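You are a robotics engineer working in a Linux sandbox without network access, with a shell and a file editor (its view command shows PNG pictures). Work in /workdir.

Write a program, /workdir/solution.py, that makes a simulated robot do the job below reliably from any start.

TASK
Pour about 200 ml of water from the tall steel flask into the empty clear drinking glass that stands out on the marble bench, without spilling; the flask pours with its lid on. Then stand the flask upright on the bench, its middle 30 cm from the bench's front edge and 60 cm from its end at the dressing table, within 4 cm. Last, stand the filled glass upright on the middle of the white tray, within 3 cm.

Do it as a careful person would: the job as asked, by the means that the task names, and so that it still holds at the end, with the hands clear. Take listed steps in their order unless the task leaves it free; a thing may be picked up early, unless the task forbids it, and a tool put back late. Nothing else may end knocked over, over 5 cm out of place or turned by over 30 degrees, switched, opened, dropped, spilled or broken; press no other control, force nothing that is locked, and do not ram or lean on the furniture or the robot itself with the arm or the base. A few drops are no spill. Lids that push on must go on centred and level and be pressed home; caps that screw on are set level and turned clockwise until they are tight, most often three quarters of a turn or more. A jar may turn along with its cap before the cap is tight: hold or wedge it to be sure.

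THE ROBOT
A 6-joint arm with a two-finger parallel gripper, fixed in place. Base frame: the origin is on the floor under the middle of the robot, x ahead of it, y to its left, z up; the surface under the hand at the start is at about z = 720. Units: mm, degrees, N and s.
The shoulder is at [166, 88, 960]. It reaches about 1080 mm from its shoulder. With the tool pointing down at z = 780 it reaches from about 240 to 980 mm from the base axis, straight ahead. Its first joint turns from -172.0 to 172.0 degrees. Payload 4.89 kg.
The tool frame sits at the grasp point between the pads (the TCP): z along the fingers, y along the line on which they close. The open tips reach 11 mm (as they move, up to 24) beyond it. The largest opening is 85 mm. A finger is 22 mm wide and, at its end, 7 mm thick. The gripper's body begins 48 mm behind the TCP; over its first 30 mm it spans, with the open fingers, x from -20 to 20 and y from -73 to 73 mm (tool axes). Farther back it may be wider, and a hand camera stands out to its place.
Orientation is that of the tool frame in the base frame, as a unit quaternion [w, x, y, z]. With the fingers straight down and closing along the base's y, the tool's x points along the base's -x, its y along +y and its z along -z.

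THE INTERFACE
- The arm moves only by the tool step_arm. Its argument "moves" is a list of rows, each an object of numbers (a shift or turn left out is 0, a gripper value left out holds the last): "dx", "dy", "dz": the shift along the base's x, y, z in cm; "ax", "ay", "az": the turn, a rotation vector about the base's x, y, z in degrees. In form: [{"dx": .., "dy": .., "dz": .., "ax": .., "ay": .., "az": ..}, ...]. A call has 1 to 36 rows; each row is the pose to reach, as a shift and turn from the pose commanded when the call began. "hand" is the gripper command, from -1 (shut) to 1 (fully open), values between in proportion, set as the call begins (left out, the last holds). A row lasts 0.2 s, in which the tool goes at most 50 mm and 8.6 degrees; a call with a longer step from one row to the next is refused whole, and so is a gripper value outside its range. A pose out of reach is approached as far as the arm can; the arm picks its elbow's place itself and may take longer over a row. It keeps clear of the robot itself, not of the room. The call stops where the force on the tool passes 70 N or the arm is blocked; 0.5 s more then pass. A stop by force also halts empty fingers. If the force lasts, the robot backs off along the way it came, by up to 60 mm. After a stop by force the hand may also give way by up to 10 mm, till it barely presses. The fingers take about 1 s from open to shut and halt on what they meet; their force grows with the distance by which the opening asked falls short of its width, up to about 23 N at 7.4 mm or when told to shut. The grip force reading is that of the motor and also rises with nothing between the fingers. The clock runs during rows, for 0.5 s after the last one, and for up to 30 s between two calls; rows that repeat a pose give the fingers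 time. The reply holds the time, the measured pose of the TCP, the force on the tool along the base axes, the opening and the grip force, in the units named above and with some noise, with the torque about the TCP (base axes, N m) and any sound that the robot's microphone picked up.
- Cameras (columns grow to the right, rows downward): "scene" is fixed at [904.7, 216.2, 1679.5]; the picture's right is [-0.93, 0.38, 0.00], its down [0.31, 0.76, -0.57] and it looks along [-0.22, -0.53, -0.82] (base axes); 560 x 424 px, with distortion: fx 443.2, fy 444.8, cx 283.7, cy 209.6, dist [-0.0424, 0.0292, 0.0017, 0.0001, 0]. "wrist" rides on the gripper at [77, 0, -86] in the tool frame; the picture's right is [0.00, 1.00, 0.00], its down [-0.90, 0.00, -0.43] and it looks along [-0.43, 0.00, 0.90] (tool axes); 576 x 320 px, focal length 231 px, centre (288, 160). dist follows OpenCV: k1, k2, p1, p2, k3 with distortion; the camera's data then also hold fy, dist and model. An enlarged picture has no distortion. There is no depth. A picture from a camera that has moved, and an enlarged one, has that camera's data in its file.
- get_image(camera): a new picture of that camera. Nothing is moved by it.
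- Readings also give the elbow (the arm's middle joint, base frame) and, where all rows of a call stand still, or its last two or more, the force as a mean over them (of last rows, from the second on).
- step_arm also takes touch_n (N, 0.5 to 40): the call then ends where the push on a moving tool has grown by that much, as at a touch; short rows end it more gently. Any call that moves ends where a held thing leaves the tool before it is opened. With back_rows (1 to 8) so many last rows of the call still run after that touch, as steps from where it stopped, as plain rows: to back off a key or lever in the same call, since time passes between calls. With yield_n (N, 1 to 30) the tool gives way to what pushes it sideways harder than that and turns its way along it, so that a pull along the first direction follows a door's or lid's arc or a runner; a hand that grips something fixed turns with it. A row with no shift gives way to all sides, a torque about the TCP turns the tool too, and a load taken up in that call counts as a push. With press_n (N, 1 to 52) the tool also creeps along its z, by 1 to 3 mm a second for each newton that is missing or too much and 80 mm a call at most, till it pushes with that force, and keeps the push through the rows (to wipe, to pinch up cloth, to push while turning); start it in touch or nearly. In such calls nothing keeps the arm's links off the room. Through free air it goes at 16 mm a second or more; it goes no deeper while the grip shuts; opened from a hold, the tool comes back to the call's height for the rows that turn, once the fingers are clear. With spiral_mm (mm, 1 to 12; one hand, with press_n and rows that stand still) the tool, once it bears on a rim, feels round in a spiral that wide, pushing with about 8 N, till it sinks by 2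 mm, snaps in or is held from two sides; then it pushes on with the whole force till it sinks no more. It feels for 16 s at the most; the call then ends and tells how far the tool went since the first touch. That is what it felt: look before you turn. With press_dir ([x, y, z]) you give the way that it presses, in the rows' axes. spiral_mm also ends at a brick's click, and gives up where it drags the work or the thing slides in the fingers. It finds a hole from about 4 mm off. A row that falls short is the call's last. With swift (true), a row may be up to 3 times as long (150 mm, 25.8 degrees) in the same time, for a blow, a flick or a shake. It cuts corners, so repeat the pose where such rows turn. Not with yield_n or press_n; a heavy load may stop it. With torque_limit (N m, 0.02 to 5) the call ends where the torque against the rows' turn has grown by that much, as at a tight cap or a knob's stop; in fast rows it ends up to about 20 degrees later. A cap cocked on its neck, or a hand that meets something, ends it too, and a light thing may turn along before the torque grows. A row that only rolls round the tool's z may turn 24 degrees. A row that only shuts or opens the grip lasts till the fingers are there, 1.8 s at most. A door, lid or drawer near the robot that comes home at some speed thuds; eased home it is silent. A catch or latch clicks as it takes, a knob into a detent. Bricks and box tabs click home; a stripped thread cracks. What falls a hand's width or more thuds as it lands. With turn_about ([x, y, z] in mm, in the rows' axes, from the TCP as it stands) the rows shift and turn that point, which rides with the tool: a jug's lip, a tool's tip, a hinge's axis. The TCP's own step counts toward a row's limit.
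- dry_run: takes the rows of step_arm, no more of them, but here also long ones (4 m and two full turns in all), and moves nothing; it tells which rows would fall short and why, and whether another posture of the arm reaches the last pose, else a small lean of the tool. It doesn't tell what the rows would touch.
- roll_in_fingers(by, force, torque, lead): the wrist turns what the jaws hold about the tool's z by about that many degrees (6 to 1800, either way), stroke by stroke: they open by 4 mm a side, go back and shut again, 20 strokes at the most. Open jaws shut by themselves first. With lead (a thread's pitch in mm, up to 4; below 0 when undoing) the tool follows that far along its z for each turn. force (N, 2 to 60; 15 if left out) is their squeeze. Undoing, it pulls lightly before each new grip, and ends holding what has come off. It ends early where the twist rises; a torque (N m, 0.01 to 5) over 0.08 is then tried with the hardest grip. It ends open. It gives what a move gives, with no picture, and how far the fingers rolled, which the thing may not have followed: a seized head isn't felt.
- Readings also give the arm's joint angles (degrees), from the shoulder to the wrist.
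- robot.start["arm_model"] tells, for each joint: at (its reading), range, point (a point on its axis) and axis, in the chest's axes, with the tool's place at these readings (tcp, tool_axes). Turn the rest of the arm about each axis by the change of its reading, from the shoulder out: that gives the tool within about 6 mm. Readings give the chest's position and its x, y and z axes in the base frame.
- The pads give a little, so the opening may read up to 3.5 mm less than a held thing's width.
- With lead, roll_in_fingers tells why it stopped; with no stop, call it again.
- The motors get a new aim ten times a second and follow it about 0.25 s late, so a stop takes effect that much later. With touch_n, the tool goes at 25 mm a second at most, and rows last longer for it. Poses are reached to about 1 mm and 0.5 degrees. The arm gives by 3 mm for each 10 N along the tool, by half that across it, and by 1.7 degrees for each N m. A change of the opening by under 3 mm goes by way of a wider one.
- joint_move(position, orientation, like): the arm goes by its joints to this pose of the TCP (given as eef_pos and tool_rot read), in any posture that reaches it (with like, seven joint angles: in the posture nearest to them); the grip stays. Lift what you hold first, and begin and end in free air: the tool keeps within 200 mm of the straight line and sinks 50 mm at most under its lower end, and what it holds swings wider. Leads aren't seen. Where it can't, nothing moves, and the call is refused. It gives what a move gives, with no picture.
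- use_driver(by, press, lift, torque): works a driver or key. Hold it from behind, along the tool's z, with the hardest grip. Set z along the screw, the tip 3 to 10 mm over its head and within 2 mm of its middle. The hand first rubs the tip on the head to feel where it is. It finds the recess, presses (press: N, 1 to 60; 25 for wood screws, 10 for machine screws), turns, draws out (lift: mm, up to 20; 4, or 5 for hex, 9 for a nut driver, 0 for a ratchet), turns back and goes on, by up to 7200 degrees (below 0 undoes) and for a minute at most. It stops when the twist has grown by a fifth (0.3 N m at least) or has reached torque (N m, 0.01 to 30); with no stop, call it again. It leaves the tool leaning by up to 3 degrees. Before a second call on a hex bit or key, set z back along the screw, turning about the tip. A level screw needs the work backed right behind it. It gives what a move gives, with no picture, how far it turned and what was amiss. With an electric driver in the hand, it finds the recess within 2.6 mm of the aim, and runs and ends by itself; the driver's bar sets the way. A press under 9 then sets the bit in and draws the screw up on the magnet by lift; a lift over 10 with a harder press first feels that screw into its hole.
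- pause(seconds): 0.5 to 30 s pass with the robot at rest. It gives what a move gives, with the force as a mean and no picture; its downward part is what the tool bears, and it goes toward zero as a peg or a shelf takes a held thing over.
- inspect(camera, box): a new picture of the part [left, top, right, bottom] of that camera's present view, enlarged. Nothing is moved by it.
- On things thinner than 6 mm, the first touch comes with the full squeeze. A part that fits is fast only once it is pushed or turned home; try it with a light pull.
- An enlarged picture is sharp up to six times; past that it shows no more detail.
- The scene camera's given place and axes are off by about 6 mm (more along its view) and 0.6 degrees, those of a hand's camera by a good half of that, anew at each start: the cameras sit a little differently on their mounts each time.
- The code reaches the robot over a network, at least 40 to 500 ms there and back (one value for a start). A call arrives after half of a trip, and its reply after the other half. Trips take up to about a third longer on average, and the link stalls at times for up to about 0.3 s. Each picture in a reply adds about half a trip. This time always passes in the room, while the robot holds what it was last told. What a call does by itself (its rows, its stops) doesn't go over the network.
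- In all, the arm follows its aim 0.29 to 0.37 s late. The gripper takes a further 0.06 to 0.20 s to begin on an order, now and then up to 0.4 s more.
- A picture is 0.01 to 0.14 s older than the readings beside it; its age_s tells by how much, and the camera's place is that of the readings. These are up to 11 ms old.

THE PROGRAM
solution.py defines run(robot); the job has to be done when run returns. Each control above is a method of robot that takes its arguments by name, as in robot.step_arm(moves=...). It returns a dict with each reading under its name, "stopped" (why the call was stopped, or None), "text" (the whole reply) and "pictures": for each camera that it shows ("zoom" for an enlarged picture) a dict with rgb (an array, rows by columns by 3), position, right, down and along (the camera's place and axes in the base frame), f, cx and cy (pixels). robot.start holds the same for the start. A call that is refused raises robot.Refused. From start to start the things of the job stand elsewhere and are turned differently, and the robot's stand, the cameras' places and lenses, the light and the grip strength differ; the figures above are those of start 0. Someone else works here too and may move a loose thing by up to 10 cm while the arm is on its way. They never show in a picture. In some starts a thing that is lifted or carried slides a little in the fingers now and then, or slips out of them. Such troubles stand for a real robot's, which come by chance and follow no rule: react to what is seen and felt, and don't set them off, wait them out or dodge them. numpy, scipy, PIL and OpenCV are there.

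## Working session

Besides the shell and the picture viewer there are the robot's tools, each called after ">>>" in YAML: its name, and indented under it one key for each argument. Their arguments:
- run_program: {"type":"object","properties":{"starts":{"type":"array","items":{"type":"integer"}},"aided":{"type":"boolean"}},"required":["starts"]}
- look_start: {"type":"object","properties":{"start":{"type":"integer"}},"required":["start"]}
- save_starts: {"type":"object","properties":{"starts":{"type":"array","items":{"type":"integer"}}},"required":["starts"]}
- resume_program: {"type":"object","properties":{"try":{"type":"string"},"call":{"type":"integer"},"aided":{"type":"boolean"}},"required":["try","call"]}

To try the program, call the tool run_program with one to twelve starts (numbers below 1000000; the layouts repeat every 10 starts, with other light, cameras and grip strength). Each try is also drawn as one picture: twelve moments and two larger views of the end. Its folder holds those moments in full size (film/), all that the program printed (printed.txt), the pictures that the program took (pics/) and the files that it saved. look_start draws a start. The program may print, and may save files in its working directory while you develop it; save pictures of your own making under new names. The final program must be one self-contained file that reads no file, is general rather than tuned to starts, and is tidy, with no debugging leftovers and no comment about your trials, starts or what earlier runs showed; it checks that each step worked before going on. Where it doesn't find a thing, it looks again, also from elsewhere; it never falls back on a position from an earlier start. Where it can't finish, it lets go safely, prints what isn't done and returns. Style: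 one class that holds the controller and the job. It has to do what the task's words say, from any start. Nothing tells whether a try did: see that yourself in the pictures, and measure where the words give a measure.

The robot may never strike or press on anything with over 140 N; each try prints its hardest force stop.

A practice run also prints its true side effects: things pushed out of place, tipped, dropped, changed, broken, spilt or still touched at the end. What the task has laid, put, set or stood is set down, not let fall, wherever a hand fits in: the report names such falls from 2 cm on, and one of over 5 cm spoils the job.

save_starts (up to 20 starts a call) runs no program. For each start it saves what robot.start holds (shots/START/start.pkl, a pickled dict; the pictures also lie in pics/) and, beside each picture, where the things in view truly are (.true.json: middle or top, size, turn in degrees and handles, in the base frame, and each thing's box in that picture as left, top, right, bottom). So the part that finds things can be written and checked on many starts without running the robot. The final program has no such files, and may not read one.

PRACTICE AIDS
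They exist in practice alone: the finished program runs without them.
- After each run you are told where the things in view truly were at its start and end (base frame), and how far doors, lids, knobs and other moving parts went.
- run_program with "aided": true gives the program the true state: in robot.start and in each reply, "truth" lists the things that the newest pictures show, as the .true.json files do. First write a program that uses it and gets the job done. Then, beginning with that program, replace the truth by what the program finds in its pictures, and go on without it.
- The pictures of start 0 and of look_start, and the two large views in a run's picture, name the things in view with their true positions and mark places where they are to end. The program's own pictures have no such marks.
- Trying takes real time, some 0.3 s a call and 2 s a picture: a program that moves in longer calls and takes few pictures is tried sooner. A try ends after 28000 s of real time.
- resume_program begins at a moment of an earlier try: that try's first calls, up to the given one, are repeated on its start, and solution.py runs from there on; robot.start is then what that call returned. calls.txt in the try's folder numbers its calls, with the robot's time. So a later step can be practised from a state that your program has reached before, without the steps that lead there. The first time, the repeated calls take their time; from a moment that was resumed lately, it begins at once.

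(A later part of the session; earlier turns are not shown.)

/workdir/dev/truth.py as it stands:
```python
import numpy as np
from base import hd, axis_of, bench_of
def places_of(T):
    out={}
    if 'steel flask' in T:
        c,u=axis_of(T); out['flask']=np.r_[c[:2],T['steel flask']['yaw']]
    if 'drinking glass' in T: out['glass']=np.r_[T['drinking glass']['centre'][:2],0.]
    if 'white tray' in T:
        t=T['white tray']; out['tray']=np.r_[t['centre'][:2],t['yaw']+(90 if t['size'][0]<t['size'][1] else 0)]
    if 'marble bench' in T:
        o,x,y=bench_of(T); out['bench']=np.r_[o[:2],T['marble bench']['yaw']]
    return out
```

```bash
cd /workdir/dev && cat look.py vision.py aided.py
```

```text
    # ------------------------------------------------------------------ looking

    def robot_spheres(self, camera, pose, load, side):
        """Centres and radii of the spheres that cover what of the robot and its load a camera can see."""
        held = np.vstack([self.load_spheres(load, side), self.hand_spheres(self.reply["grip_width"])])
        if camera == "wrist":
            return self.carried(pose, held[:-3])[0], held[:-3, 3]
        _, arm, radii = self.arm_shape(pose)
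        return np.vstack([arm[0], self.carried(pose, held)[0]]), np.r_[radii, held[:, 3]]

    @staticmethod
    def hidden(eye, points, centres, radii):
        """Which of the points lie behind one of the spheres."""
        rays, offsets = points - eye, centres - eye
        along = np.clip(unit(rays) @ offsets.T, 0.0, np.linalg.norm(rays, axis=-1, keepdims=True))
        return (np.sum(offsets ** 2, 1) - along ** 2 < radii ** 2).any(-1)

    def look(self, name=None, cameras=("wrist", "scene")):
        """New views; with a name, the scene is enlarged round where that thing was last seen."""
        views = []
        for camera in cameras:
            box = None
            if name and camera == "scene":
                reach = 250.0 if name == "tray" else 175.0
                middle = on_bench(self.places[name], max(HEIGHTS[name] - 60.0, 0.0))
                u, v = self.pixels(self.scene, middle)
                half = reach * self.scene["f"] / np.linalg.norm(middle - self.scene["position"])
                height, width = self.scene["rgb"].shape[:2]
                box = np.clip([u - half, v - half, u + half, v + half], 0, [width, height] * 2)
                box = box.astype(int).tolist() if min(box[2:] - box[:2]) > 20 else None
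            reply = self.robot.inspect(camera=camera, box=box) if box else self.robot.get_image(camera=camera)
            views.append(self.view_of(camera, reply["pictures"]["zoom" if box else camera]))
        return views

    def look_from(self, facing, stations, cameras):
        views = []
        for turn, reach, heading, pitch, roll in stations:
            pose = np.r_[bearing(facing + turn)[:2] * reach, SURVEY_Z, facing + turn + heading, pitch, roll]
            self.must_follow(pose, FREE)
            views += self.look(cameras=cameras)
        return views

    def survey(self):
        """Look over the bench from several sides, correct the cameras, find the bench and the things."""
        eye, along = np.array(self.scene["position"]), np.array(self.scene["along"])
        facing = heading_of(eye + along * (BENCH_Z - eye[2]) / along[2] + self.aim[0]) - 5.0
        rise = np.linspace(0.0, max(SURVEY_Z - self.aim[0][2], 0.0), 9)[1:]
        self.reply = self.robot.step_arm(moves=[{"dz": z / 10.0} for z in rise.tolist()], hand=1.0)
        self.aim = self.aim[0] + rise[-1] * UP, self.aim[1]
        views = self.look_from(facing, STEEP_VIEWS, ("wrist",))
        self.bench = self.find_bench(views)
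        if self.bench is not None:
            facing = heading_of(self.bench_grid(50.0).mean((0, 1)))
        self.level_wrist(facing)
        for aside in (0.0, 20.0, -20.0):
            fresh = self.look_from(facing + aside, SLANT_VIEWS, ("wrist", "scene"))
            views += fresh
            self.bench = self.find_bench(views)
            if self.bench is not None:
                self.calibrate(views)
                self.bench = self.find_bench(views)
            if self.bench is not None:
                for name in self.places:
                    self.places[name] = self.find(name, fresh if aside else views)
                if all(place is not None for place in self.places.values()):
                    return
        missing = [name for name, place in self.places.items() if place is None]
        raise RuntimeError(f"the {'bench' if self.bench is None else missing[0]} was not found")

    def look_again(self, name, cameras=("wrist", "scene")):
        """A thing's place now: the old one if that is out of sight, None if the thing is gone from there."""
        old, views = self.places[name], self.look(name, cameras)
        new = self.find(name, views, old)
        if new is None and self.evidence(name, [self.unhidden(view, name) for view in views], old[None])[1][0] < 0.45:
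            return old
        return new

    def still_there(self, name):
        """Look at a thing and correct its place. If it has been moved, find it anew and tell so."""
        old, new = self.places[name], self.look_again(name)
        if new is not None:
            self.places[name] = new
            if apart(new, old) < 20.0 and (name != "flask" or abs(wrap(new[2] - old[2])) < 12.0):
                return True
        self.search(name)
        return False

    def search(self, name):
        """Find a thing by looking at it from two sides or more."""
        old = self.places[name]
        pitch, roll = self.pose[4:] if self.load else (25.0, 0.0)
        back = 340.0 if self.load else 180.0
        poses = [np.r_[on_bench(old, 470.0) - back * bearing(h), h, pitch, roll] for h in HEADINGS[::2]]
        poses = [pose for pose in poses if self.margin(pose, self.load) >= SAFE]
        views = []
        for count in range(5):
            poses.sort(key=lambda pose: abs(wrap(pose[3] - self.pose[3])))
            pose = next((pose for pose in poses if self.route(self.pose, pose, self.load)[0] >= SAFE), None)
            if pose is not None:
                poses = [other for other in poses if abs(wrap(other[3] - pose[3])) > 25.0]
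                self.travel(pose)
            views = views[-4:] + self.look(name if count < 2 else None)
            new = self.find(name, views, old if count < 2 else None) if count else None
            if new is not None:
                self.places[name] = new
                return
        raise RuntimeError(f"the {name} was not found")

    # ------------------------------------------------------------------ seeing

    @staticmethod
    def pixels(camera, points):
        """Where points of the base frame lie in a camera's picture."""
        axes = np.array([camera["right"], camera["down"], camera["along"]])
        x, y, depth = np.moveaxis((points - np.asarray(camera["position"])) @ axes.T, -1, 0)
        x, y = x / np.maximum(depth, 1e-3), y / np.maximum(depth, 1e-3)
        if camera.get("dist") is not None:
            k1, k2, p1, p2, k3 = camera["dist"]
            x, y = np.clip(x, -2.0, 2.0), np.clip(y, -2.0, 2.0)
            r2 = np.minimum(x * x + y * y, 1.5)
            grow = 1 + r2 * (k1 + r2 * (k2 + r2 * k3))
            x, y = x * grow + 2 * p1 * x * y + p2 * (r2 + 2 * x * x), y * grow + p1 * (r2 + 2 * y * y) + 2 * p2 * x * y
        return np.stack([camera["f"] * x + camera["cx"], camera.get("fy", camera["f"]) * y + camera["cy"]], -1)

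    @staticmethod
    def corrected(camera, mount):
        """A camera shifted (mm) and turned (degrees) along its own axes."""
        axes = np.array([camera["right"], camera["down"], camera["along"]])
        right, down, along = Rotation.from_rotvec(mount[3:], degrees=True).as_matrix().T @ axes
        return {**camera, "position": camera["position"] + mount[:3] @ axes, "right": right, "down": down,
                "along": along}

    def view_of(self, name, picture):
        """A picture's corrected camera, its brightness, yellowness and their sum, and the robot in it."""
        red, green, blue = cv2.split(np.log(cv2.GaussianBlur(np.float32(picture["rgb"]), (0, 0), 0.6) + 8.0))
        light = 0.6 * red + 0.4 * green
        yellow = cv2.GaussianBlur(light - blue, (0, 0), 0.6)
        return {**self.corrected(picture, self.mounts[name]), "name": name, "given": picture, "light": light,
                "yellow": yellow, "tone": light + yellow,
                "robot": self.robot_spheres(name, self.pose, self.load, self.side)}

    def unhidden(self, view, name=None):
        """The view with NaN wherever the robot, the flask or the dressing table may hide the named thing."""
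        height, width = view["light"].shape
        u, v = np.meshgrid(np.arange(2.0, width, 4.0), np.arange(2.0, height, 4.0))
        rays = np.stack([(u - view["cx"]) / view["f"], (v - view["cy"]) / view["f"], 1.0 + 0 * u], -1)
        rays, eye = rays @ np.array([view["right"], view["down"], view["along"]]), view["position"]
        sinking, drop = rays / np.maximum(-rays[..., 2:], 1e-3), eye[2] - BENCH_Z
        hidden = self.hidden(eye, eye + 3000.0 * rays, *view["robot"])
        if name != "flask" and self.load != "flask" and self.places["flask"] is not None:
            body = np.linspace(on_bench(self.places["flask"], 40.0), on_bench(self.places["flask"], 285.0), 8)
            hidden |= self.hidden(eye, eye + max(drop - HEIGHTS.get(name, 0.0), 1.0) * sinking, body, np.full(8, 64.0))
        if self.bench is not None:
            low, high = FURNITURE[1]
            local = self.in_bench_frame(eye + max(drop - high[2] + 30.0, 0.0) * sinking)
            hidden |= (local[..., 0] < high[0]) & (local[..., 1] > low[1])
        hidden = cv2.resize(np.uint8(hidden), (width, height), interpolation=cv2.INTER_NEAREST) > 0
        return {**view, **{key: np.where(hidden, np.float32("nan"), view[key]) for key in CLEAR_CONTRAST}}

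    def in_bench_frame(self, points):
        return (points - on_bench(self.bench)) @ np.stack([*bearing(self.bench[2] + np.array([0, 90])), UP], 1)

    def bench_grid(self, step, low=(0.0, 0.0), high=BENCH_SIZE):
        """Points on a part of the bench, as the pixels of a picture from straight above."""
        grid = np.stack(np.meshgrid(np.arange(low[0], high[0], step), np.arange(low[1], high[1], step)), -1)
        return on_bench(self.bench) + grid @ bearing(self.bench[2] + np.array([0, 90]))

    def sample(self, view, key, points):
        """The values of a view at points (rows by columns by 3); NaN where it does not show them."""
        where = np.float32(np.clip(self.pixels(view, points), -10.0, 1e4) - 0.5)
        return cv2.remap(view[key], where, None, cv2.INTER_LINEAR, borderValue=np.nan)

    def calibrate(self, views):
        """Correct both cameras' mounts, so that the marble's pattern lies at one place in all views."""
        step, size, reach = 2.5, 32, 9
        grid = self.bench_grid(step)
        used = [view for view in views if view["name"] == "wrist"] + [v for v in views if v["name"] == "scene"][:2]
        maps = [self.sample(self.unhidden(view), "light", grid) for view in used]
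        maps = [np.clip(cv2.GaussianBlur(m, (7, 7), 1.0) - cv2.GaussianBlur(m, (15, 15), 4.0), -0.04, 0.04)
                for m in maps]
        pairs, points = [], []
        for a, b in itertools.combinations(range(len(used)), 2):
            for row, column in itertools.product(*(range(reach, n - size - reach, 24) for n in grid.shape[:2])):
                patch = maps[a][row:row + size, column:column + size]
                field = maps[b][row - reach:row + size + reach, column - reach:column + size + reach]
                if used[a]["name"] == "scene" or np.isnan(patch.sum() + field.sum()):
                    continue
                fit = cv2.matchTemplate(field, patch, cv2.TM_CCOEFF_NORMED)
                i, j = np.unravel_index(fit.argmax(), fit.shape)
                if fit[i, j] > 0.55 and 0 < i < 2 * reach and 0 < j < 2 * reach:
                    shift = [k - reach + (f[2] - f[0]) / (4 * f[1] - 2 * f[0] - 2 * f[2] + 1e-6)
                             for k, f in ((i, fit[i - 1:i + 2, j]), (j, fit[i, j - 1:j + 2]))]
                    middle = grid[row:row + size, column:column + size].mean((0, 1))
                    pairs.append((a, b))
                    points.append((middle, middle + shift @ (np.array([grid[1, 0], grid[0, 1]]) - grid[0, 0])))
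        if len(pairs) < 20:
            return
        pairs, points = np.array(pairs), np.array(points)
        keys = ("right", "down", "along")
        rays = np.einsum("nkij,nkj->nki", np.array([[view[key] for key in keys] for view in used])[pairs],
                         points - np.array([view["position"] for view in used])[pairs])

        def misfit(mounts):
            cameras = [self.corrected(view["given"], mounts[6:] if view["name"] == "scene" else mounts[:6])
                       for view in used]
            eyes = np.array([camera["position"] for camera in cameras])[pairs]
            sights = np.einsum("nki,nkij->nkj", rays, np.array([[c[key] for key in keys] for c in cameras])[pairs])
            hits = eyes + sights * (BENCH_Z - eyes[..., 2:]) / sights[..., 2:]
            return np.r_[(hits[:, 0] - hits[:, 1])[:, :2].ravel(), 0.7 * mounts / MOUNT_ERRORS]

        mounts = least_squares(misfit, np.zeros(12), loss="soft_l1", f_scale=2.0).x
        mounts = least_squares(misfit, mounts, loss="cauchy", f_scale=1.2).x
        self.debug = pairs, misfit(mounts)[:-12].reshape(-1, 2), misfit(0 * mounts)[:-12].reshape(-1, 2)  # DEBUG
        self.mounts = {"wrist": mounts[:6], "scene": mounts[6:]}
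        for view in views:
            view.update(self.corrected(view["given"], self.mounts[view["name"]]))

    def find_bench(self, views):
        """The bench's place, from its front edge and its end, where the marble meets the dark floor."""
        step, half = 4.0, 1200.0
        grid = on_bench(np.stack(np.meshgrid(*[np.arange(-half, half, step)] * 2), -1))
        maps = np.array([self.sample(self.unhidden(view), "light", grid) for view in views if view["name"] == "wrist"])
        top = np.float32(np.ma.median(np.ma.masked_invalid(maps), 0).filled(np.nan))

        def contrast(points, inward, reaches):
            total = 0.0
            for reach in reaches:
                inside, outside = (cv2.remap(top, np.float32((points + s * reach * inward)[..., :2] + half) / step,
                                             None, cv2.INTER_LINEAR, borderValue=np.nan) for s in (1, -1))
                total += np.nan_to_num(np.clip(inside - outside, -0.8, 0.8) / 0.8 - 0.3).sum(1)
            return total / len(reaches)

        heading, distance = 0.0, 400.0
        for turns, shifts, reaches in ((np.arange(0, 360, 2.0), np.arange(-300, 300, 10.0), (20, 40)),
                                       (np.arange(-3, 3, 0.2), np.arange(-30, 30, 1.5), (3, 8, 20))):
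            lines = np.array(list(itertools.product(heading + turns, distance + shifts)))
            along, inward = (bearing(lines[:, :1] + turn) for turn in (0.0, 90.0))
            front = contrast(lines[:, 1:, None] * inward + np.arange(-800, 800, 25.0)[:, None] * along, inward, reaches)
            heading, distance = lines[front.argmax()]
        along, inward = bearing(heading + np.array([0, 90]))
        corners = distance * inward + np.arange(-1100.0, 200.0, 1.5)[:, None] * along
        depths = np.arange(20.0, 400.0, 12.0)[:, None]
        end = contrast(corners[:, None] + depths * inward - END_SKEW * (depths - FLASK_PLACE[1]) * along, along,
                       (3, 8, 20))
        self.debug_bench = front.max(), end.max()  # DEBUG
        return np.r_[corners[end.argmax(), :2], heading] if front.max() > 8.0 and end.max() > 4.0 else None
import sys,time,pickle; sys.path.insert(0,'/workdir/dev')
import numpy as np
from job import *
from truth import places_of
from base import flask_pose
np.set_printoptions(precision=1,suppress=True,linewidth=200)
import builtins
LOG=[]
def print(*a): LOG.append(' '.join(str(x) for x in a))
def T_of(r):
    t=r.get('truth') or []
    if isinstance(t,dict): t=t['things']
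    return {x['name']:x for x in t}
class Spy:
    def __init__(s,robot): s.r=robot; s.start=robot.start; s.Refused=robot.Refused; s.T=T_of(robot.start); s.n=0; s.fresh={}
    def __getattr__(s,name):
        f=getattr(s.r,name)
        def g(**k):
            r=f(**k); s.n+=1
            assert s.n<450
            if r.get('pictures'): s.fresh=T_of(r); s.T.update(s.fresh)
            if name in('step_arm','pause','joint_move'):
                o={a:b for a,b in k.items() if a not in('moves','like','position','orientation')}
                print(f"#{s.n} t{r['t']:.0f} {name}",len(k.get('moves',[])) or '',o or '','p',r['eef_pos'],'F',r.get('mean force',r['contact_force']),'M',r['moment'],'w',r['grip_width'],'q5 %.0f q6 %.0f'%tuple(r['joint angles'][5:]),('STOP '+r['stopped'][:70]) if r['stopped'] else '',r.get('sound') or r.get('sounds') or '')
                s.text=r['text']; s.q=r['joint angles']
            return r
        return g
class Logged(Job):
    dump=None
    def look(s,name=None,cameras=('wrist','scene')):
        V=Job.look(s,name,cameras)
        for v in V: v['id']=s.robot.n
        if s.dump is not None:
            s.dump.append(dict(name=name,near=None if name is None else s.places[name].copy(),pose=s.pose.copy(),load=s.load,side=s.side,width=s.reply['grip_width'],measured=s.measured(),pics=s.raw[-len(cameras):],T=dict(s.robot.T),n=s.robot.n))
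        T=s.robot.T
        if 'steel flask' in T:
            f=T['steel flask']; msg=f"      look {name}: flask {places_of(T)['flask']} tilt {f['tilt']}"
            if s.load=='flask' and 'flask lid' in T:
                o,R=flask_pose(T); tip=o+R@[-75,0,291]; p,Rt=s.measured(); g=np.array(T['drinking glass']['centre'])
                d=tip-g-[0,0,66]; msg+=f" real tilt {np.degrees(np.arccos(R[2,2])):.1f} cmd {90-abs(s.pose[5]):.1f} tip(tool) {Rt.inv().apply(tip-p)} tip-rim: along {d@bearing(s.pose[3]+90*s.side):.1f} side {d@bearing(s.pose[3]):.1f} up {d[2]:.1f} poured {s.poured:.0f}"
            g=T.get('drinking glass',{}); print(msg,'glass',g.get('centre'),g.get('tilt'))
        return V
    def find(s,name,views,near=None):
        t=time.process_time(); p=Job.find(s,name,views,near); T=places_of(s.robot.T)
        print('      find',name,p,'near',near,'score %.2f/%.2f'%s.debug[0][:2],'cpu %.1f'%(time.process_time()-t),('err',p-T[name]) if name in T and p is not None else '')
        return p
    def calibrate(s,v):
        Job.calibrate(s,v); n=np.linalg.norm(s.debug[1],axis=1); print('      cal',len(n),np.median(n).round(2),s.mounts,'bench',s.bench)
    def follow(s,poses,speed,**k):
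        ok=Job.follow(s,poses,speed,**k)
        if not ok and not s.reply['stopped']: print('SHORT of',np.atleast_2d(poses)[-1],'model',s.arm_shape(np.atleast_2d(poses)[-1])[0],'real',s.robot.q,s.robot.text[:600])
        return ok
    def view_of(s,camera,picture):
        s.raw=getattr(s,'raw',[])[-1:]+[(camera,picture)]
        return s.make_view(camera,picture)
    def make_view(s,camera,picture): return Job.view_of(s,camera,picture)
for n in 'plan_hook plan_pour plan_stand plan_serve plan_push take set_down carry_glass bring_glass search still_there glass_stays felt_lip'.split():
    def mk(n,f):
        def g(s,*a,**k):
            plan=n.startswith('plan'); d=getattr(s,'depth',0); s.depth=d+plan
            if n in('take','set_down','search'): print('>>',n,a[:1])
            try: r=f(s,*a,**k)
            finally: s.depth=d
            if d==0 and (n!='plan_serve' or s.load): print('<<',n,r)
            return r
        return g
    setattr(Logged,n,mk(n,getattr(Job,n)))
class Aided(Logged):
    def make_view(s,camera,picture): return {}
    def calibrate(s,v): pass
    def find_bench(s,v): return places_of(s.robot.T)['bench']
    def find(s,name,v,near=None): return places_of(s.robot.T)[name]
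def go(cls,robot):
    j=cls(Spy(robot)); j.dump=[]
    try: j.run()
    finally: open('log.txt','w').write('\n'.join(LOG)); builtins.print('calls',j.robot.n,'t',j.reply['t']); pickle.dump(dict(start=robot.start,looks=j.dump),open('dump.pkl','wb'))

class Moved(Logged):
    """Wrong beliefs stand for things that were moved."""
    blind=None
    def nudge(s,name,blind=False):
        if name+str(blind) in s.done: return
        s.done.add(name+str(blind)); d=bearing(s.rg.uniform(0,360))[:2]*s.rg.uniform(30,100)
        s.places[name]=s.places[name]+np.r_[d,0 if name=='glass' else s.rg.uniform(-15,15)]; s.blind=name if blind else None
        print('!! NUDGE',name,d,blind)
    def survey(s):
        Logged.survey(s); s.rg=np.random.default_rng(int(abs(s.places['flask'][0])*1e4)); s.done=set(); s.late=s.rg.random()<.5
        s.nudge('flask',s.late)
        if not s.late: s.nudge('glass')
    def still_there(s,name):
        if s.blind==name: s.blind=None; return True
        return Logged.still_there(s,name)
    def take_glass(s):
        if s.late: s.nudge('glass',True)
        return Logged.take_glass(s)
    def bring_glass(s):
        s.nudge('tray'); return Logged.bring_glass(s)
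```

```bash
cd /workdir && cp dev/final.py /workdir/solution_candidate.py; ls runs | tail -15; tail -n 14 runs/021_start52/log.txt | cut -c1-700
```

```text
020_start45
020_start46
020_start47
020_start48
020_start49
021_start50
021_start51
021_start52
021_start53
021_start54
021_start55
021_start56
021_start57
021_start58
021_start59
#80 t195 step_arm 20  p [458.8, -544.6, 1168.7] F [0.0, -0.5, -17.9] M [-1.07, 0.67, 0.0] w 75.2 q5 -46 q6 89  
#81 t200 step_arm 20  p [437.6, -579.1, 1151.4] F [0.4, 0.4, -18.0] M [-0.02, 1.28, 0.01] w 75.2 q5 -131 q6 90  
#82 t203 step_arm 10  p [436.4, -577.8, 963.3] F [0.1, -0.3, -18.2] M [-0.05, 1.31, 0.01] w 75.2 q5 -131 q6 90  
>> set_down ()
#83 t204 pause  {'seconds': 1.0} p [436.3, -577.9, 963.6] F [0.16, -0.02, -17.66] M [-0.04, 1.28, -0.02] w 75.2 q5 -131 q6 90  
#84 t206 step_arm 2  p [437.7, -578.8, 964.4] F [0.2, 0.1, -17.5] M [-0.05, 1.34, 0.0] w 75.2 q5 -131 q6 91  
#85 t212 step_arm 27 {'touch_n': np.float64(10.596)} p [436.4, -578.4, 931.8] F [-4.3, 2.0, 3.4] M [0.07, 1.48, 0.01] w 75.2 q5 -131 q6 91  
#86 t214 pause  {'seconds': 1.0} p [436.4, -578.4, 931.8] F [-4.26, 1.62, 4.46] M [0.03, 1.46, -0.01] w 75.2 q5 -131 q6 91  
#87 t216 step_arm 7 {'hand': 0.2941176470588236} p [437.1, -578.3, 928.3] F [1.43, 0.49, 1.14] M [0.0, 0.11, -0.03] w 55.7 q5 -131 q6 94  
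#88 t218 step_arm 2  p [436.9, -578.3, 929.0] F [-0.4, -0.6, 0.3] M [0.01, -0.02, 0.0] w 55.7 q5 -131 q6 92  
#89 t219 pause  {'seconds': 1.0} p [436.9, -578.3, 929.0] F [-0.04, 0.14, 0.01] M [0.04, 0.01, -0.02] w 55.7 q5 -131 q6 92  
#90 t227 step_arm 34 {'touch_n': 1.5} p [447.7, -478.6, 927.6] F [-0.7, 0.7, 0.4] M [-0.02, 0.0, -0.03] w 55.7 q5 -140 q6 92  
<< set_down None
#91 t237 step_arm 29 {'touch_n': 4.0} p [448.0, -479.7, 1154.6] F [-0.4, 0.4, 1.0] M [-0.01, -0.02, 0.0] w 55.7 q5 -139 q6 92  
```

```bash
cd /workdir && for s in 52 53 54 58; do echo == $s; grep -n -B12 -A3 SHORT runs/021_start$s/log.txt | cut -c1-900 | tail -n 28; done
```

```text
== 52
90-#72 t174 step_arm 10  p [439.8, -578.8, 1146.4] F [-0.2, -0.5, -18.8] M [-0.06, 1.27, 0.0] w 75.2 q5 -132 q6 88  
91-#73 t178 step_arm 17  p [499.0, -259.0, 1146.5] F [0.8, -1.0, -17.5] M [-0.81, 1.0, 0.0] w 75.2 q5 -117 q6 88  
92-#74 t180 step_arm 3  p [498.0, -257.1, 1094.2] F [0.4, 0.5, -17.6] M [-0.78, 1.01, 0.01] w 75.2 q5 -117 q6 88  
93-      look glass: flask [ 559.  -210.9 -148. ] tilt 2 real tilt 2.1 cmd 0.0 tip(tool) [-153.2  -79.5  -11.8] tip-rim: along -23.8 side 38.2 up 315.8 poured 0 glass [629.0, -124.0, 786.0] 0
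94-      find glass [ 629.3 -124.4    0. ] near [ 633.9 -164.9    0. ] score 0.71/1.00 cpu 0.1 ('err', array([ 0.3, -0.4,  0. ]))
95-<< glass_stays False
96->> search ('glass',)
97-#76 t182 step_arm 3  p [501.2, -259.3, 1146.2] F [0.8, -0.1, -17.8] M [-0.81, 1.01, 0.0] w 75.2 q5 -117 q6 88  
98-#77 t188 step_arm 29  p [327.5, -255.0, 1186.6] F [-0.6, -0.8, -17.3] M [-1.12, -0.57, 0.01] w 75.2 q5 35 q6 87  
99:SHORT of [ 309.8 -240.7 1190.    20.     0.    90. ] model [[-110.5  -11.8   -0.   114.5   12.7   40.5   90. ]] real [-107.6, -10.7, 0.0, 114.2, 13.3, 35.2, 87.3] t: 188.2
100-eef_pos: [327.5, -255.0, 1186.6]
101-tool_rot: [-0.561, 0.579, -0.404, 0.431]
102-contact_force: [-0.6, -0.8, -17.3]
103-moment: [-1.12, -0.57, 0.01]
104-grip_width: 75.2
105-grasp_force: 0.1
106-joint angles: [-107.6, -10.7, 0.0, 114.2, 13.3, 35.2, 87.3]
107-elbow: [93.0, 73.5, 1374.9]
108-out of reach, approached as far as the arm can: row 28 (row 28: the arm would meet the robot's body; short by 4.0 mm and 0.0 degrees)
109-joints allow a turn about the tool's z of: [80.0, -260.0]
110-chest position: [0.1, -0.1, 960.0]
111-chest axes: [[1.0, 0.0, -0.0002], [0.0, 1.0, 0.0001], [0.0002, -0.0001, 1.0]]
112-#78 t189 joint_move   p [333.2, -260.3, 1186.0] F [-0.9, -0.1, -17.8] M [-1.17, -0.5, 0.01] w 75.2 q5 33 q6 87  
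113-#79 t190 step_arm 2  p [326.7, -254.7, 1184.9] F [-0.7, -0.7, -18.2] M [-1.16, -0.49, -0.02] w 75.2 q5 35 q6 87  
114:SHORT of [ 309.8 -240.7 1190.    20.     0.    90. ] model [[-110.5  -11.8   -0.   114.5   12.7   40.5   90. ]] real [-107.8, -10.6, 0.0, 114.6, 13.2, 35.3, 87.4] t: 190.3
115-eef_pos: [326.7, -254.7, 1184.9]
116-tool_rot: [-0.565, 0.575, -0.407, 0.43]
117-contact_force: [-0.7, -0.7, -18.2]
== 53
62-<< plan_pour (np.float64(88.55555555555544), np.float64(310.0))
63-#49 t112 step_arm 10  p [576.3, -703.9, 1145.0] F [-0.2, -1.1, -18.0] M [-0.37, 1.08, -0.02] w 75.0 q5 -113 q6 88  
64-#50 t117 step_arm 18  p [602.4, -344.5, 1144.6] F [0.0, -0.2, -17.4] M [-0.87, 0.77, 0.01] w 75.0 q5 -99 q6 88  
65-#51 t118 step_arm 3  p [601.4, -344.2, 1094.5] F [-0.2, 0.2, -17.8] M [-0.77, 0.79, 0.0] w 75.0 q5 -99 q6 88  
66-      look glass: flask [ 648.7 -293.2 -140. ] tilt 5 real tilt 4.5 cmd 0.0 tip(tool) [-152.6  -72.3   -9.5] tip-rim: along 75.4 side -5.4 up 309.2 poured 0 glass [660.0, -290.0, 786.0] 0
67-      find glass [ 660.2 -291.2    0. ] near [ 716.9 -229.7    0. ] score 0.19/0.39 cpu 0.1 ('err', array([ 0.2, -1.2,  0. ]))
68-<< glass_stays False
69->> search ('glass',)
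70-#53 t120 step_arm 3  p [601.3, -344.9, 1146.2] F [-0.1, -0.1, -18.5] M [-0.84, 0.76, -0.03] w 75.0 q5 -99 q6 88  
71-#54 t124 step_arm 18  p [399.1, -72.4, 1186.2] F [0.6, -0.9, -18.1] M [-0.95, 0.57, -0.01] w 75.0 q5 -109 q6 88  
72-      look glass: flask [ 436.8  -13.3 -130. ] tilt 5 real tilt 4.5 cmd 0.0 tip(tool) [-153.7  -71.6   -9.4] tip-rim: along 154.8 side -349.1 up 401.1 poured 0 glass [660.0, -290.0, 786.0] 0
73-#57 t132 step_arm 31  p [357.4, -305.2, 1186.5] F [-0.5, 0.4, -17.7] M [-1.11, -0.12, -0.02] w 75.0 q5 14 q6 87  
74:SHORT of [ 320.2 -291.2 1190.    -0.     0.    90. ] model [[-113.8  -17.2   -0.   118.3   11.2   23.8   90. ]] real [-105.9, -15.4, 0.0, 117.8, 11.7, 13.5, 87.1] t: 131.6
75-eef_pos: [357.4, -305.2, 1186.5]
76-tool_rot: [-0.48, 0.499, -0.5, 0.52]
77-contact_force: [-0.5, 0.4, -17.7]
== 54
60-#48 t111 pause  {'seconds': 2.0} p [798.6, -444.8, 960.6] F [0.07, 0.0, -17.76] M [-1.08, 0.56, 0.0] w 74.9 q5 -82 q6 88  
61-<< take True
62-<< plan_pour (np.float64(72.57625371242293), np.float64(330.0))
63-#49 t114 step_arm 10  p [799.8, -443.8, 1147.8] F [0.1, -0.2, -17.8] M [-1.09, 0.53, -0.01] w 74.9 q5 -82 q6 88  
64-#50 t119 step_arm 21  p [410.9, -318.1, 1148.6] F [-0.5, 1.0, -17.5] M [-1.06, 0.48, 0.03] w 74.9 q5 -32 q6 88  
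65-#51 t121 step_arm 3  p [412.2, -317.2, 1094.7] F [-0.2, -1.0, -18.4] M [-1.06, 0.5, 0.02] w 74.9 q5 -33 q6 88  
66-      look glass: flask [ 441.6 -250.7 -120. ] tilt 4 real tilt 3.6 cmd 0.0 tip(tool) [-153.5  -75.5   -8.3] tip-rim: along -35.2 side -33.9 up 312.2 poured 0 glass [530.0, -164.0, 786.0] 0
67-      find glass [ 530.4 -163.9    0. ] near [ 480.4 -169.3    0. ] score 0.69/1.00 cpu 0.1 ('err', array([0.4, 0.1, 0. ]))
68-<< glass_stays False
69->> search ('glass',)
70-#53 t123 step_arm 3  p [412.7, -316.9, 1147.3] F [0.1, -0.2, -18.3] M [-1.1, 0.44, -0.05] w 74.9 q5 -33 q6 88  
71-#54 t125 step_arm 17  p [354.0, -307.3, 1160.0] F [0.3, -0.3, -17.9] M [-1.16, 0.21, 0.04] w 74.9 q5 3 q6 86  
72:SHORT of [ 210.9 -280.2 1190.    20.     0.    90. ] model [[-123.1   -4.7   -0.   108.5   13.8   53.1   90. ]] real [-108.5, -23.4, 0.0, 126.7, 11.4, 2.6, 85.9] t: 124.8
73-eef_pos: [354.0, -307.3, 1160.0]
74-tool_rot: [-0.416, 0.436, -0.556, 0.573]
75-contact_force: [0.3, -0.3, -17.9]
== 58
146-#100 t341 step_arm 3  p [714.7, -389.9, 1145.5] F [-0.1, 0.4, -15.7] M [-1.2, -0.39, -0.02] w 75.0 q5 -21 q6 88  
147-#101 t345 step_arm 15  p [481.2, -556.4, 1146.4] F [-0.6, -0.2, -16.8] M [-1.21, 0.53, -0.02] w 75.5 q5 -40 q6 88  
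148-      look glass: flask [ 513.9 -481.4 -117. ] tilt 1 real tilt 1.1 cmd 0.0 tip(tool) [-156.2  -81.5  -12.8] tip-rim: along -221.3 side -12.9 up 370.5 poured 194 glass [671.0, -227.0, 786.0] 0
149-      find glass [ 671.  -228.3    0. ] near [ 671.  -227.7    0. ] score 0.61/1.00 cpu 0.2 ('err', array([ 0. , -1.3,  0. ]))
150-<< still_there True
151-#104 t348 step_arm 10 {'touch_n': 4.0} p [481.1, -557.4, 1133.5] F [0.2, -0.3, -16.0] M [-0.77, 0.34, 0.01] w 84.1 q5 -40 q6 87 STOP stopped in row 2: the force on the tool changed by as much as was aske 
152-#105 t349 step_arm 1  p [480.6, -558.7, 1151.0] F [-0.4, 0.0, -15.7] M [-0.81, 0.28, 0.0] w 84.1 q5 -40 q6 87  
153->> search ('glass',)
154-#106 t357 step_arm 35  p [409.1, -10.8, 1189.4] F [0.5, -0.5, -15.9] M [-0.73, 0.44, -0.02] w 84.1 q5 -134 q6 86  
155-      look glass: flask [ 444.8   42.7 -130. ] tilt 11 real tilt 11.1 cmd 0.0 tip(tool) [-160.8  -55.4    1.2] tip-rim: along 161.3 side -338.3 up 382.4 poured 194 glass [671.0, -227.0, 786.0] 0
156-#109 t364 step_arm 23  p [706.1, -240.7, 1189.6] F [-0.1, -0.2, -15.8] M [-0.9, 0.18, 0.01] w 84.1 q5 -72 q6 87  
157-#110 t369 step_arm 23  p [361.6, -264.2, 1187.9] F [0.3, -0.3, -15.0] M [-0.84, -0.12, 0.0] w 84.1 q5 16 q6 85  
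158:SHORT of [ 331.  -228.3 1190.     0.     0.    90. ] model [[-118.4  -28.4   -0.   124.8    6.4   28.4   90. ]] real [-107.7, -21.9, 0.0, 121.9, 8.5, 15.5, 85.1] t: 369.4
159-eef_pos: [361.6, -264.2, 1187.9]
160-tool_rot: [-0.477, 0.504, -0.493, 0.525]
161-contact_force: [0.3, -0.3, -15.0]
```

```bash
cd /workdir && grep -n -v "^#.*pause.*3.0}" runs/021_start56/log.txt | sed -n '38,120p' | cut -c1-260
```

```text
38:<< still_there False
39:<< plan_hook (1, -30)
40:<< plan_push (45.0, (180.0, 66.0, 281.0, 10.0, 25.0, (26.0, 40.0)), 20.0)
41:#33 t73 step_arm 7 {'hand': -1.0} p [731.4, -397.7, 1188.8] F [0.14, -0.04, -0.01] M [0.02, 0.01, 0.0] w 0.0 q5 -114 q6 12  
42:#34 t75 step_arm 4  p [730.9, -398.5, 1190.0] F [-0.3, 0.6, 0.6] M [-0.01, 0.02, 0.01] w 0.0 q5 -118 q6 -0  
43:#35 t79 step_arm 16  p [670.5, -481.5, 1151.0] F [-0.1, -0.4, 0.8] M [0.01, 0.0, 0.01] w 0.0 q5 -30 q6 -90  
44:      look flask: flask [ 820.  -554.2  -75. ] tilt 0 glass [660.0, -117.0, 786.0] 0
45:      find flask [ 820.6 -553.2  284.2] near [ 821.6 -552.9  285.4] score 0.53/1.13 cpu 1.0 ('err', array([  0.5,   1. , 359.2]))
46:<< still_there True
47:#38 t88 step_arm 8 {'touch_n': 4.0} p [671.2, -481.7, 1000.9] F [0.4, -0.3, -0.6] M [-0.02, -0.02, -0.01] w 0.0 q5 -30 q6 -90  
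48:      look flask: flask [ 820.  -554.2  -75. ] tilt 0 glass [660.0, -117.0, 786.0] 0
49:      find flask [ 820.2 -557.4  284.5] near [ 820.6 -553.2  284.2] score 0.43/0.90 cpu 0.8 ('err', array([  0.2,  -3.2, 359.5]))
50:<< still_there True
51:#41 t91 step_arm 6  p [710.0, -487.8, 1000.6] F [-0.1, -0.3, -0.2] M [-0.01, -0.02, -0.01] w 0.0 q5 -34 q6 -90  
52:#42 t97 step_arm 23 {'touch_n': 12.0} p [773.5, -489.2, 1000.3] F [-2.6, 1.3, 0.0] M [-0.05, -0.02, -0.02] w 0.0 q5 -42 q6 -90  
53:#43 t102 step_arm 23 {'touch_n': 12.0} p [818.4, -466.2, 1001.6] F [-1.1, 3.1, -0.6] M [0.01, 0.0, 0.0] w 0.0 q5 -76 q6 -90  
54:#44 t105 step_arm 11  p [749.3, -427.2, 1001.0] F [0.3, -0.6, -0.8] M [0.02, 0.04, -0.01] w 0.0 q5 -74 q6 -90  
55:#45 t109 step_arm 7 {'hand': 1.0} p [749.3, -427.3, 1001.1] F [0.09, -0.02, 0.1] M [-0.01, -0.01, -0.02] w 85.4 q5 -74 q6 -90  
56:>> search ('flask',)
57:#46 t111 step_arm 4  p [748.7, -426.1, 1149.2] F [0.3, -0.2, 0.5] M [0.01, -0.02, 0.03] w 85.4 q5 -74 q6 -90  
58:#47 t114 step_arm 13  p [682.2, -442.6, 1188.7] F [-0.2, 0.2, 0.4] M [-0.02, 0.03, 0.01] w 85.4 q5 -82 q6 -0  
59:#48 t117 step_arm 9  p [682.2, -441.2, 1190.0] F [0.3, 0.0, -0.2] M [0.01, -0.01, 0.02] w 85.4 q5 -83 q6 -3  
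60:      look flask: flask [ 840.2 -543.  -102. ] tilt 0 glass [660.0, -117.0, 786.0] 0
61:      look flask: flask [ 840.2 -543.  -102. ] tilt 0 glass [660.0, -117.0, 786.0] 0
62:      find flask [ 842.1 -543.1  257.3] near [ 820.2 -557.4  259.5] score 1.28/3.36 cpu 1.6 ('err', array([  1.9,  -0.1, 359.3]))
63:<< search None
64:<< plan_hook (1, -10)
65:<< plan_push (45.0, (180.0, 66.0, 281.0, 10.0, 25.0, (26.0, 40.0)), 20.0)
66:#53 t124 step_arm 7 {'hand': -1.0} p [682.1, -441.3, 1190.1] F [0.05, 0.01, 0.05] M [-0.01, 0.03, 0.02] w 0.0 q5 -83 q6 -3  
67:#54 t126 step_arm 4  p [682.5, -442.0, 1190.7] F [0.0, -0.2, 0.0] M [0.01, -0.02, 0.0] w 0.0 q5 -82 q6 0  
68:#55 t129 step_arm 13  p [743.2, -410.3, 1150.3] F [-0.2, 0.1, -0.6] M [-0.04, 0.0, 0.01] w 0.0 q5 -79 q6 -90  
69:      look flask: flask [ 840.2 -543.  -102. ] tilt 0 glass [660.0, -117.0, 786.0] 0
70:      find flask [ 841.7 -542.1  257.3] near [ 842.1 -543.1  257.3] score 0.61/1.11 cpu 1.0 ('err', array([  1.5,   1. , 359.3]))
71:<< still_there True
72:#58 t138 step_arm 8 {'touch_n': 4.0} p [742.4, -410.0, 1001.0] F [0.3, -0.6, -0.3] M [0.01, 0.0, 0.01] w 0.0 q5 -78 q6 -90  
73:      look flask: flask [ 840.2 -543.  -102. ] tilt 0 glass [660.0, -117.0, 786.0] 0
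74:      find flask [ 841.  -543.1  247.3] near [ 841.7 -542.1  257.3] score 0.47/0.90 cpu 0.7 ('err', array([  0.8,  -0.1, 349.3]))
75:<< still_there True
76:#61 t141 step_arm 7  p [795.6, -421.7, 1000.5] F [0.0, -0.4, 0.1] M [-0.03, 0.04, 0.0] w 0.0 q5 -95 q6 -90  
77:#62 t150 step_arm 36 {'touch_n': 12.0} p [872.7, -463.0, 1000.7] F [-1.2, 3.5, 2.0] M [-0.03, 0.02, -0.01] w 0.0 q5 -116 q6 -90  
78:#63 t153 step_arm 11  p [830.3, -395.8, 1001.3] F [-0.2, -0.2, 0.2] M [0.0, 0.0, 0.0] w 0.0 q5 -120 q6 -90  
79:#64 t156 step_arm 7 {'hand': 1.0} p [830.3, -395.8, 1001.4] F [0.1, -0.03, -0.06] M [0.0, 0.02, -0.01] w 85.4 q5 -120 q6 -90  
80:>> search ('flask',)
81:#65 t158 step_arm 4  p [827.5, -396.6, 1150.1] F [-0.3, -0.8, 0.1] M [0.02, -0.02, 0.0] w 85.4 q5 -119 q6 -90  
82:#66 t161 step_arm 13  p [749.9, -387.3, 1190.3] F [-0.8, 0.9, 0.6] M [0.01, 0.03, -0.02] w 85.4 q5 -120 q6 0  
83:#67 t164 step_arm 9  p [751.2, -386.9, 1190.2] F [-0.5, 0.1, -0.2] M [0.01, -0.02, 0.01] w 85.4 q5 -116 q6 13  
84:      look flask: flask [ 860.8 -541.5 -125. ] tilt 0 glass [660.0, -117.0, 786.0] 0
85:#70 t166 step_arm 4  p [750.8, -387.1, 1190.3] F [0.2, 0.3, -0.1] M [-0.01, 0.02, 0.0] w 85.4 q5 -120 q6 0  
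86:#71 t169 step_arm 6  p [671.3, -483.2, 1190.5] F [-0.7, -0.7, 1.0] M [-0.01, -0.01, 0.01] w 85.4 q5 -50 q6 0  
87:#72 t171 step_arm 9  p [672.2, -481.8, 1189.9] F [-0.1, 0.8, 0.3] M [-0.03, -0.01, -0.02] w 85.4 q5 -56 q6 -19  
88:      look flask: flask [ 860.8 -541.5 -125. ] tilt 0 glass [660.0, -117.0, 786.0] 0
89:      find flask [ 862.4 -542.1  234.1] near [ 841.  -543.1  232.3] score 1.73/3.69 cpu 1.7 ('err', array([  1.6,  -0.6, 359.1]))
90:<< search None
91:<< plan_hook (1, 0)
92:>> take ('flask',)
93:#75 t177 step_arm 7 {'hand': 0.2941176470588236} p [672.4, -481.7, 1189.9] F [-0.06, -0.16, 0.17] M [0.02, 0.01, -0.01] w 55.3 q5 -56 q6 -18  
94:#76 t179 step_arm 4  p [671.8, -482.0, 1190.7] F [-0.1, -0.1, 0.2] M [-0.02, -0.03, -0.04] w 55.3 q5 -50 q6 0  
95:#77 t182 step_arm 14  p [742.5, -553.2, 1148.9] F [0.8, -0.8, -0.8] M [0.0, 0.0, 0.01] w 55.3 q5 -73 q6 90  
96:      look flask: flask [ 860.8 -541.5 -125. ] tilt 0 glass [660.0, -117.0, 786.0] 0
97:      find flask [ 861.  -542.5  234.8] near [ 862.4 -542.1  234.1] score 0.79/1.49 cpu 0.8 ('err', array([  0.3,  -1. , 359.8]))
98:<< still_there True
99:#80 t193 step_arm 11 {'touch_n': 4.0} p [741.3, -552.7, 932.7] F [0.0, 0.4, 0.3] M [0.0, -0.02, 0.02] w 55.3 q5 -73 q6 90  
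100:      look flask: flask [ 860.8 -541.5 -125. ] tilt 0 glass [660.0, -117.0, 786.0] 0
101:      find flask [ 863.1 -543.9  232.7] near [ 861.  -542.5  234.8] score 0.83/1.59 cpu 0.9 ('err', array([  2.4,  -2.4, 357.7]))
102:<< still_there True
103:#83 t197 step_arm 5  p [769.7, -571.8, 932.2] F [0.2, -0.4, 0.1] M [0.02, -0.02, 0.04] w 55.3 q5 -76 q6 90  
104:      look flask: flask [ 860.8 -541.5 -125. ] tilt 0 glass [660.0, -117.0, 786.0] 0
105:      find flask [ 863.1 -544.2  232.7] near [ 863.1 -543.9  232.7] score 0.79/1.43 cpu 0.6 ('err', array([  2.4,  -2.7, 357.7]))
106:<< still_there True
107:#86 t199 step_arm 1  p [770.3, -573.1, 931.9] F [-0.1, -0.6, 0.6] M [-0.01, -0.03, 0.01] w 55.3 q5 -76 q6 90  
108:#87 t204 step_arm 22 {'touch_n': 2.0} p [822.4, -612.2, 932.6] F [-0.1, 0.3, 0.1] M [0.02, -0.03, 0.01] w 55.3 q5 -78 q6 90  
109:#88 t212 step_arm 7 {'hand': 1.0} p [822.4, -612.1, 932.2] F [-0.11, 0.06, -0.77] M [0.08, 0.11, 0.03] w 74.5 q5 -78 q6 90  
110:#89 t215 step_arm 11  p [822.3, -612.1, 959.6] F [-0.2, 0.9, -17.4] M [-1.06, 0.59, 0.03] w 74.8 q5 -78 q6 88  
111:#90 t217 pause  {'seconds': 2.0} p [821.8, -612.1, 960.1] F [0.22, 0.05, -17.77] M [-1.12, 0.55, -0.02] w 74.8 q5 -78 q6 88  
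112:<< take True
113:<< plan_pour (np.float64(90.77777777777777), np.float64(330.0))
114:#91 t221 step_arm 10  p [821.8, -613.3, 1145.4] F [-0.4, -0.7, -17.9] M [-1.14, 0.53, -0.02] w 74.8 q5 -78 q6 88  
115:#92 t226 step_arm 23  p [607.0, -222.5, 1147.0] F [0.3, -0.3, -18.2] M [-1.15, 0.44, 0.02] w 74.8 q5 -81 q6 88  
116:#93 t228 step_arm 3  p [608.0, -224.4, 1095.3] F [-1.3, -0.9, -18.7] M [-1.19, 0.45, 0.02] w 74.8 q5 -80 q6 88  
117:      look glass: flask [ 635.2 -154.5 -118. ] tilt 3 real tilt 3.0 cmd 0.0 tip(tool) [-154.2  -75.9  -14.8] tip-rim: along 37.6 side -6.9 up 313.9 poured 0 glass [660.0, -117.0, 786.0] 0
118:      find glass [ 661.6 -117.2    0. ] near [676.3 -74.    0. ] score 0.51/0.92 cpu 0.1 ('err', array([ 1.6, -0.2,  0. ]))
119:<< glass_stays False
120:>> search ('glass',)
```

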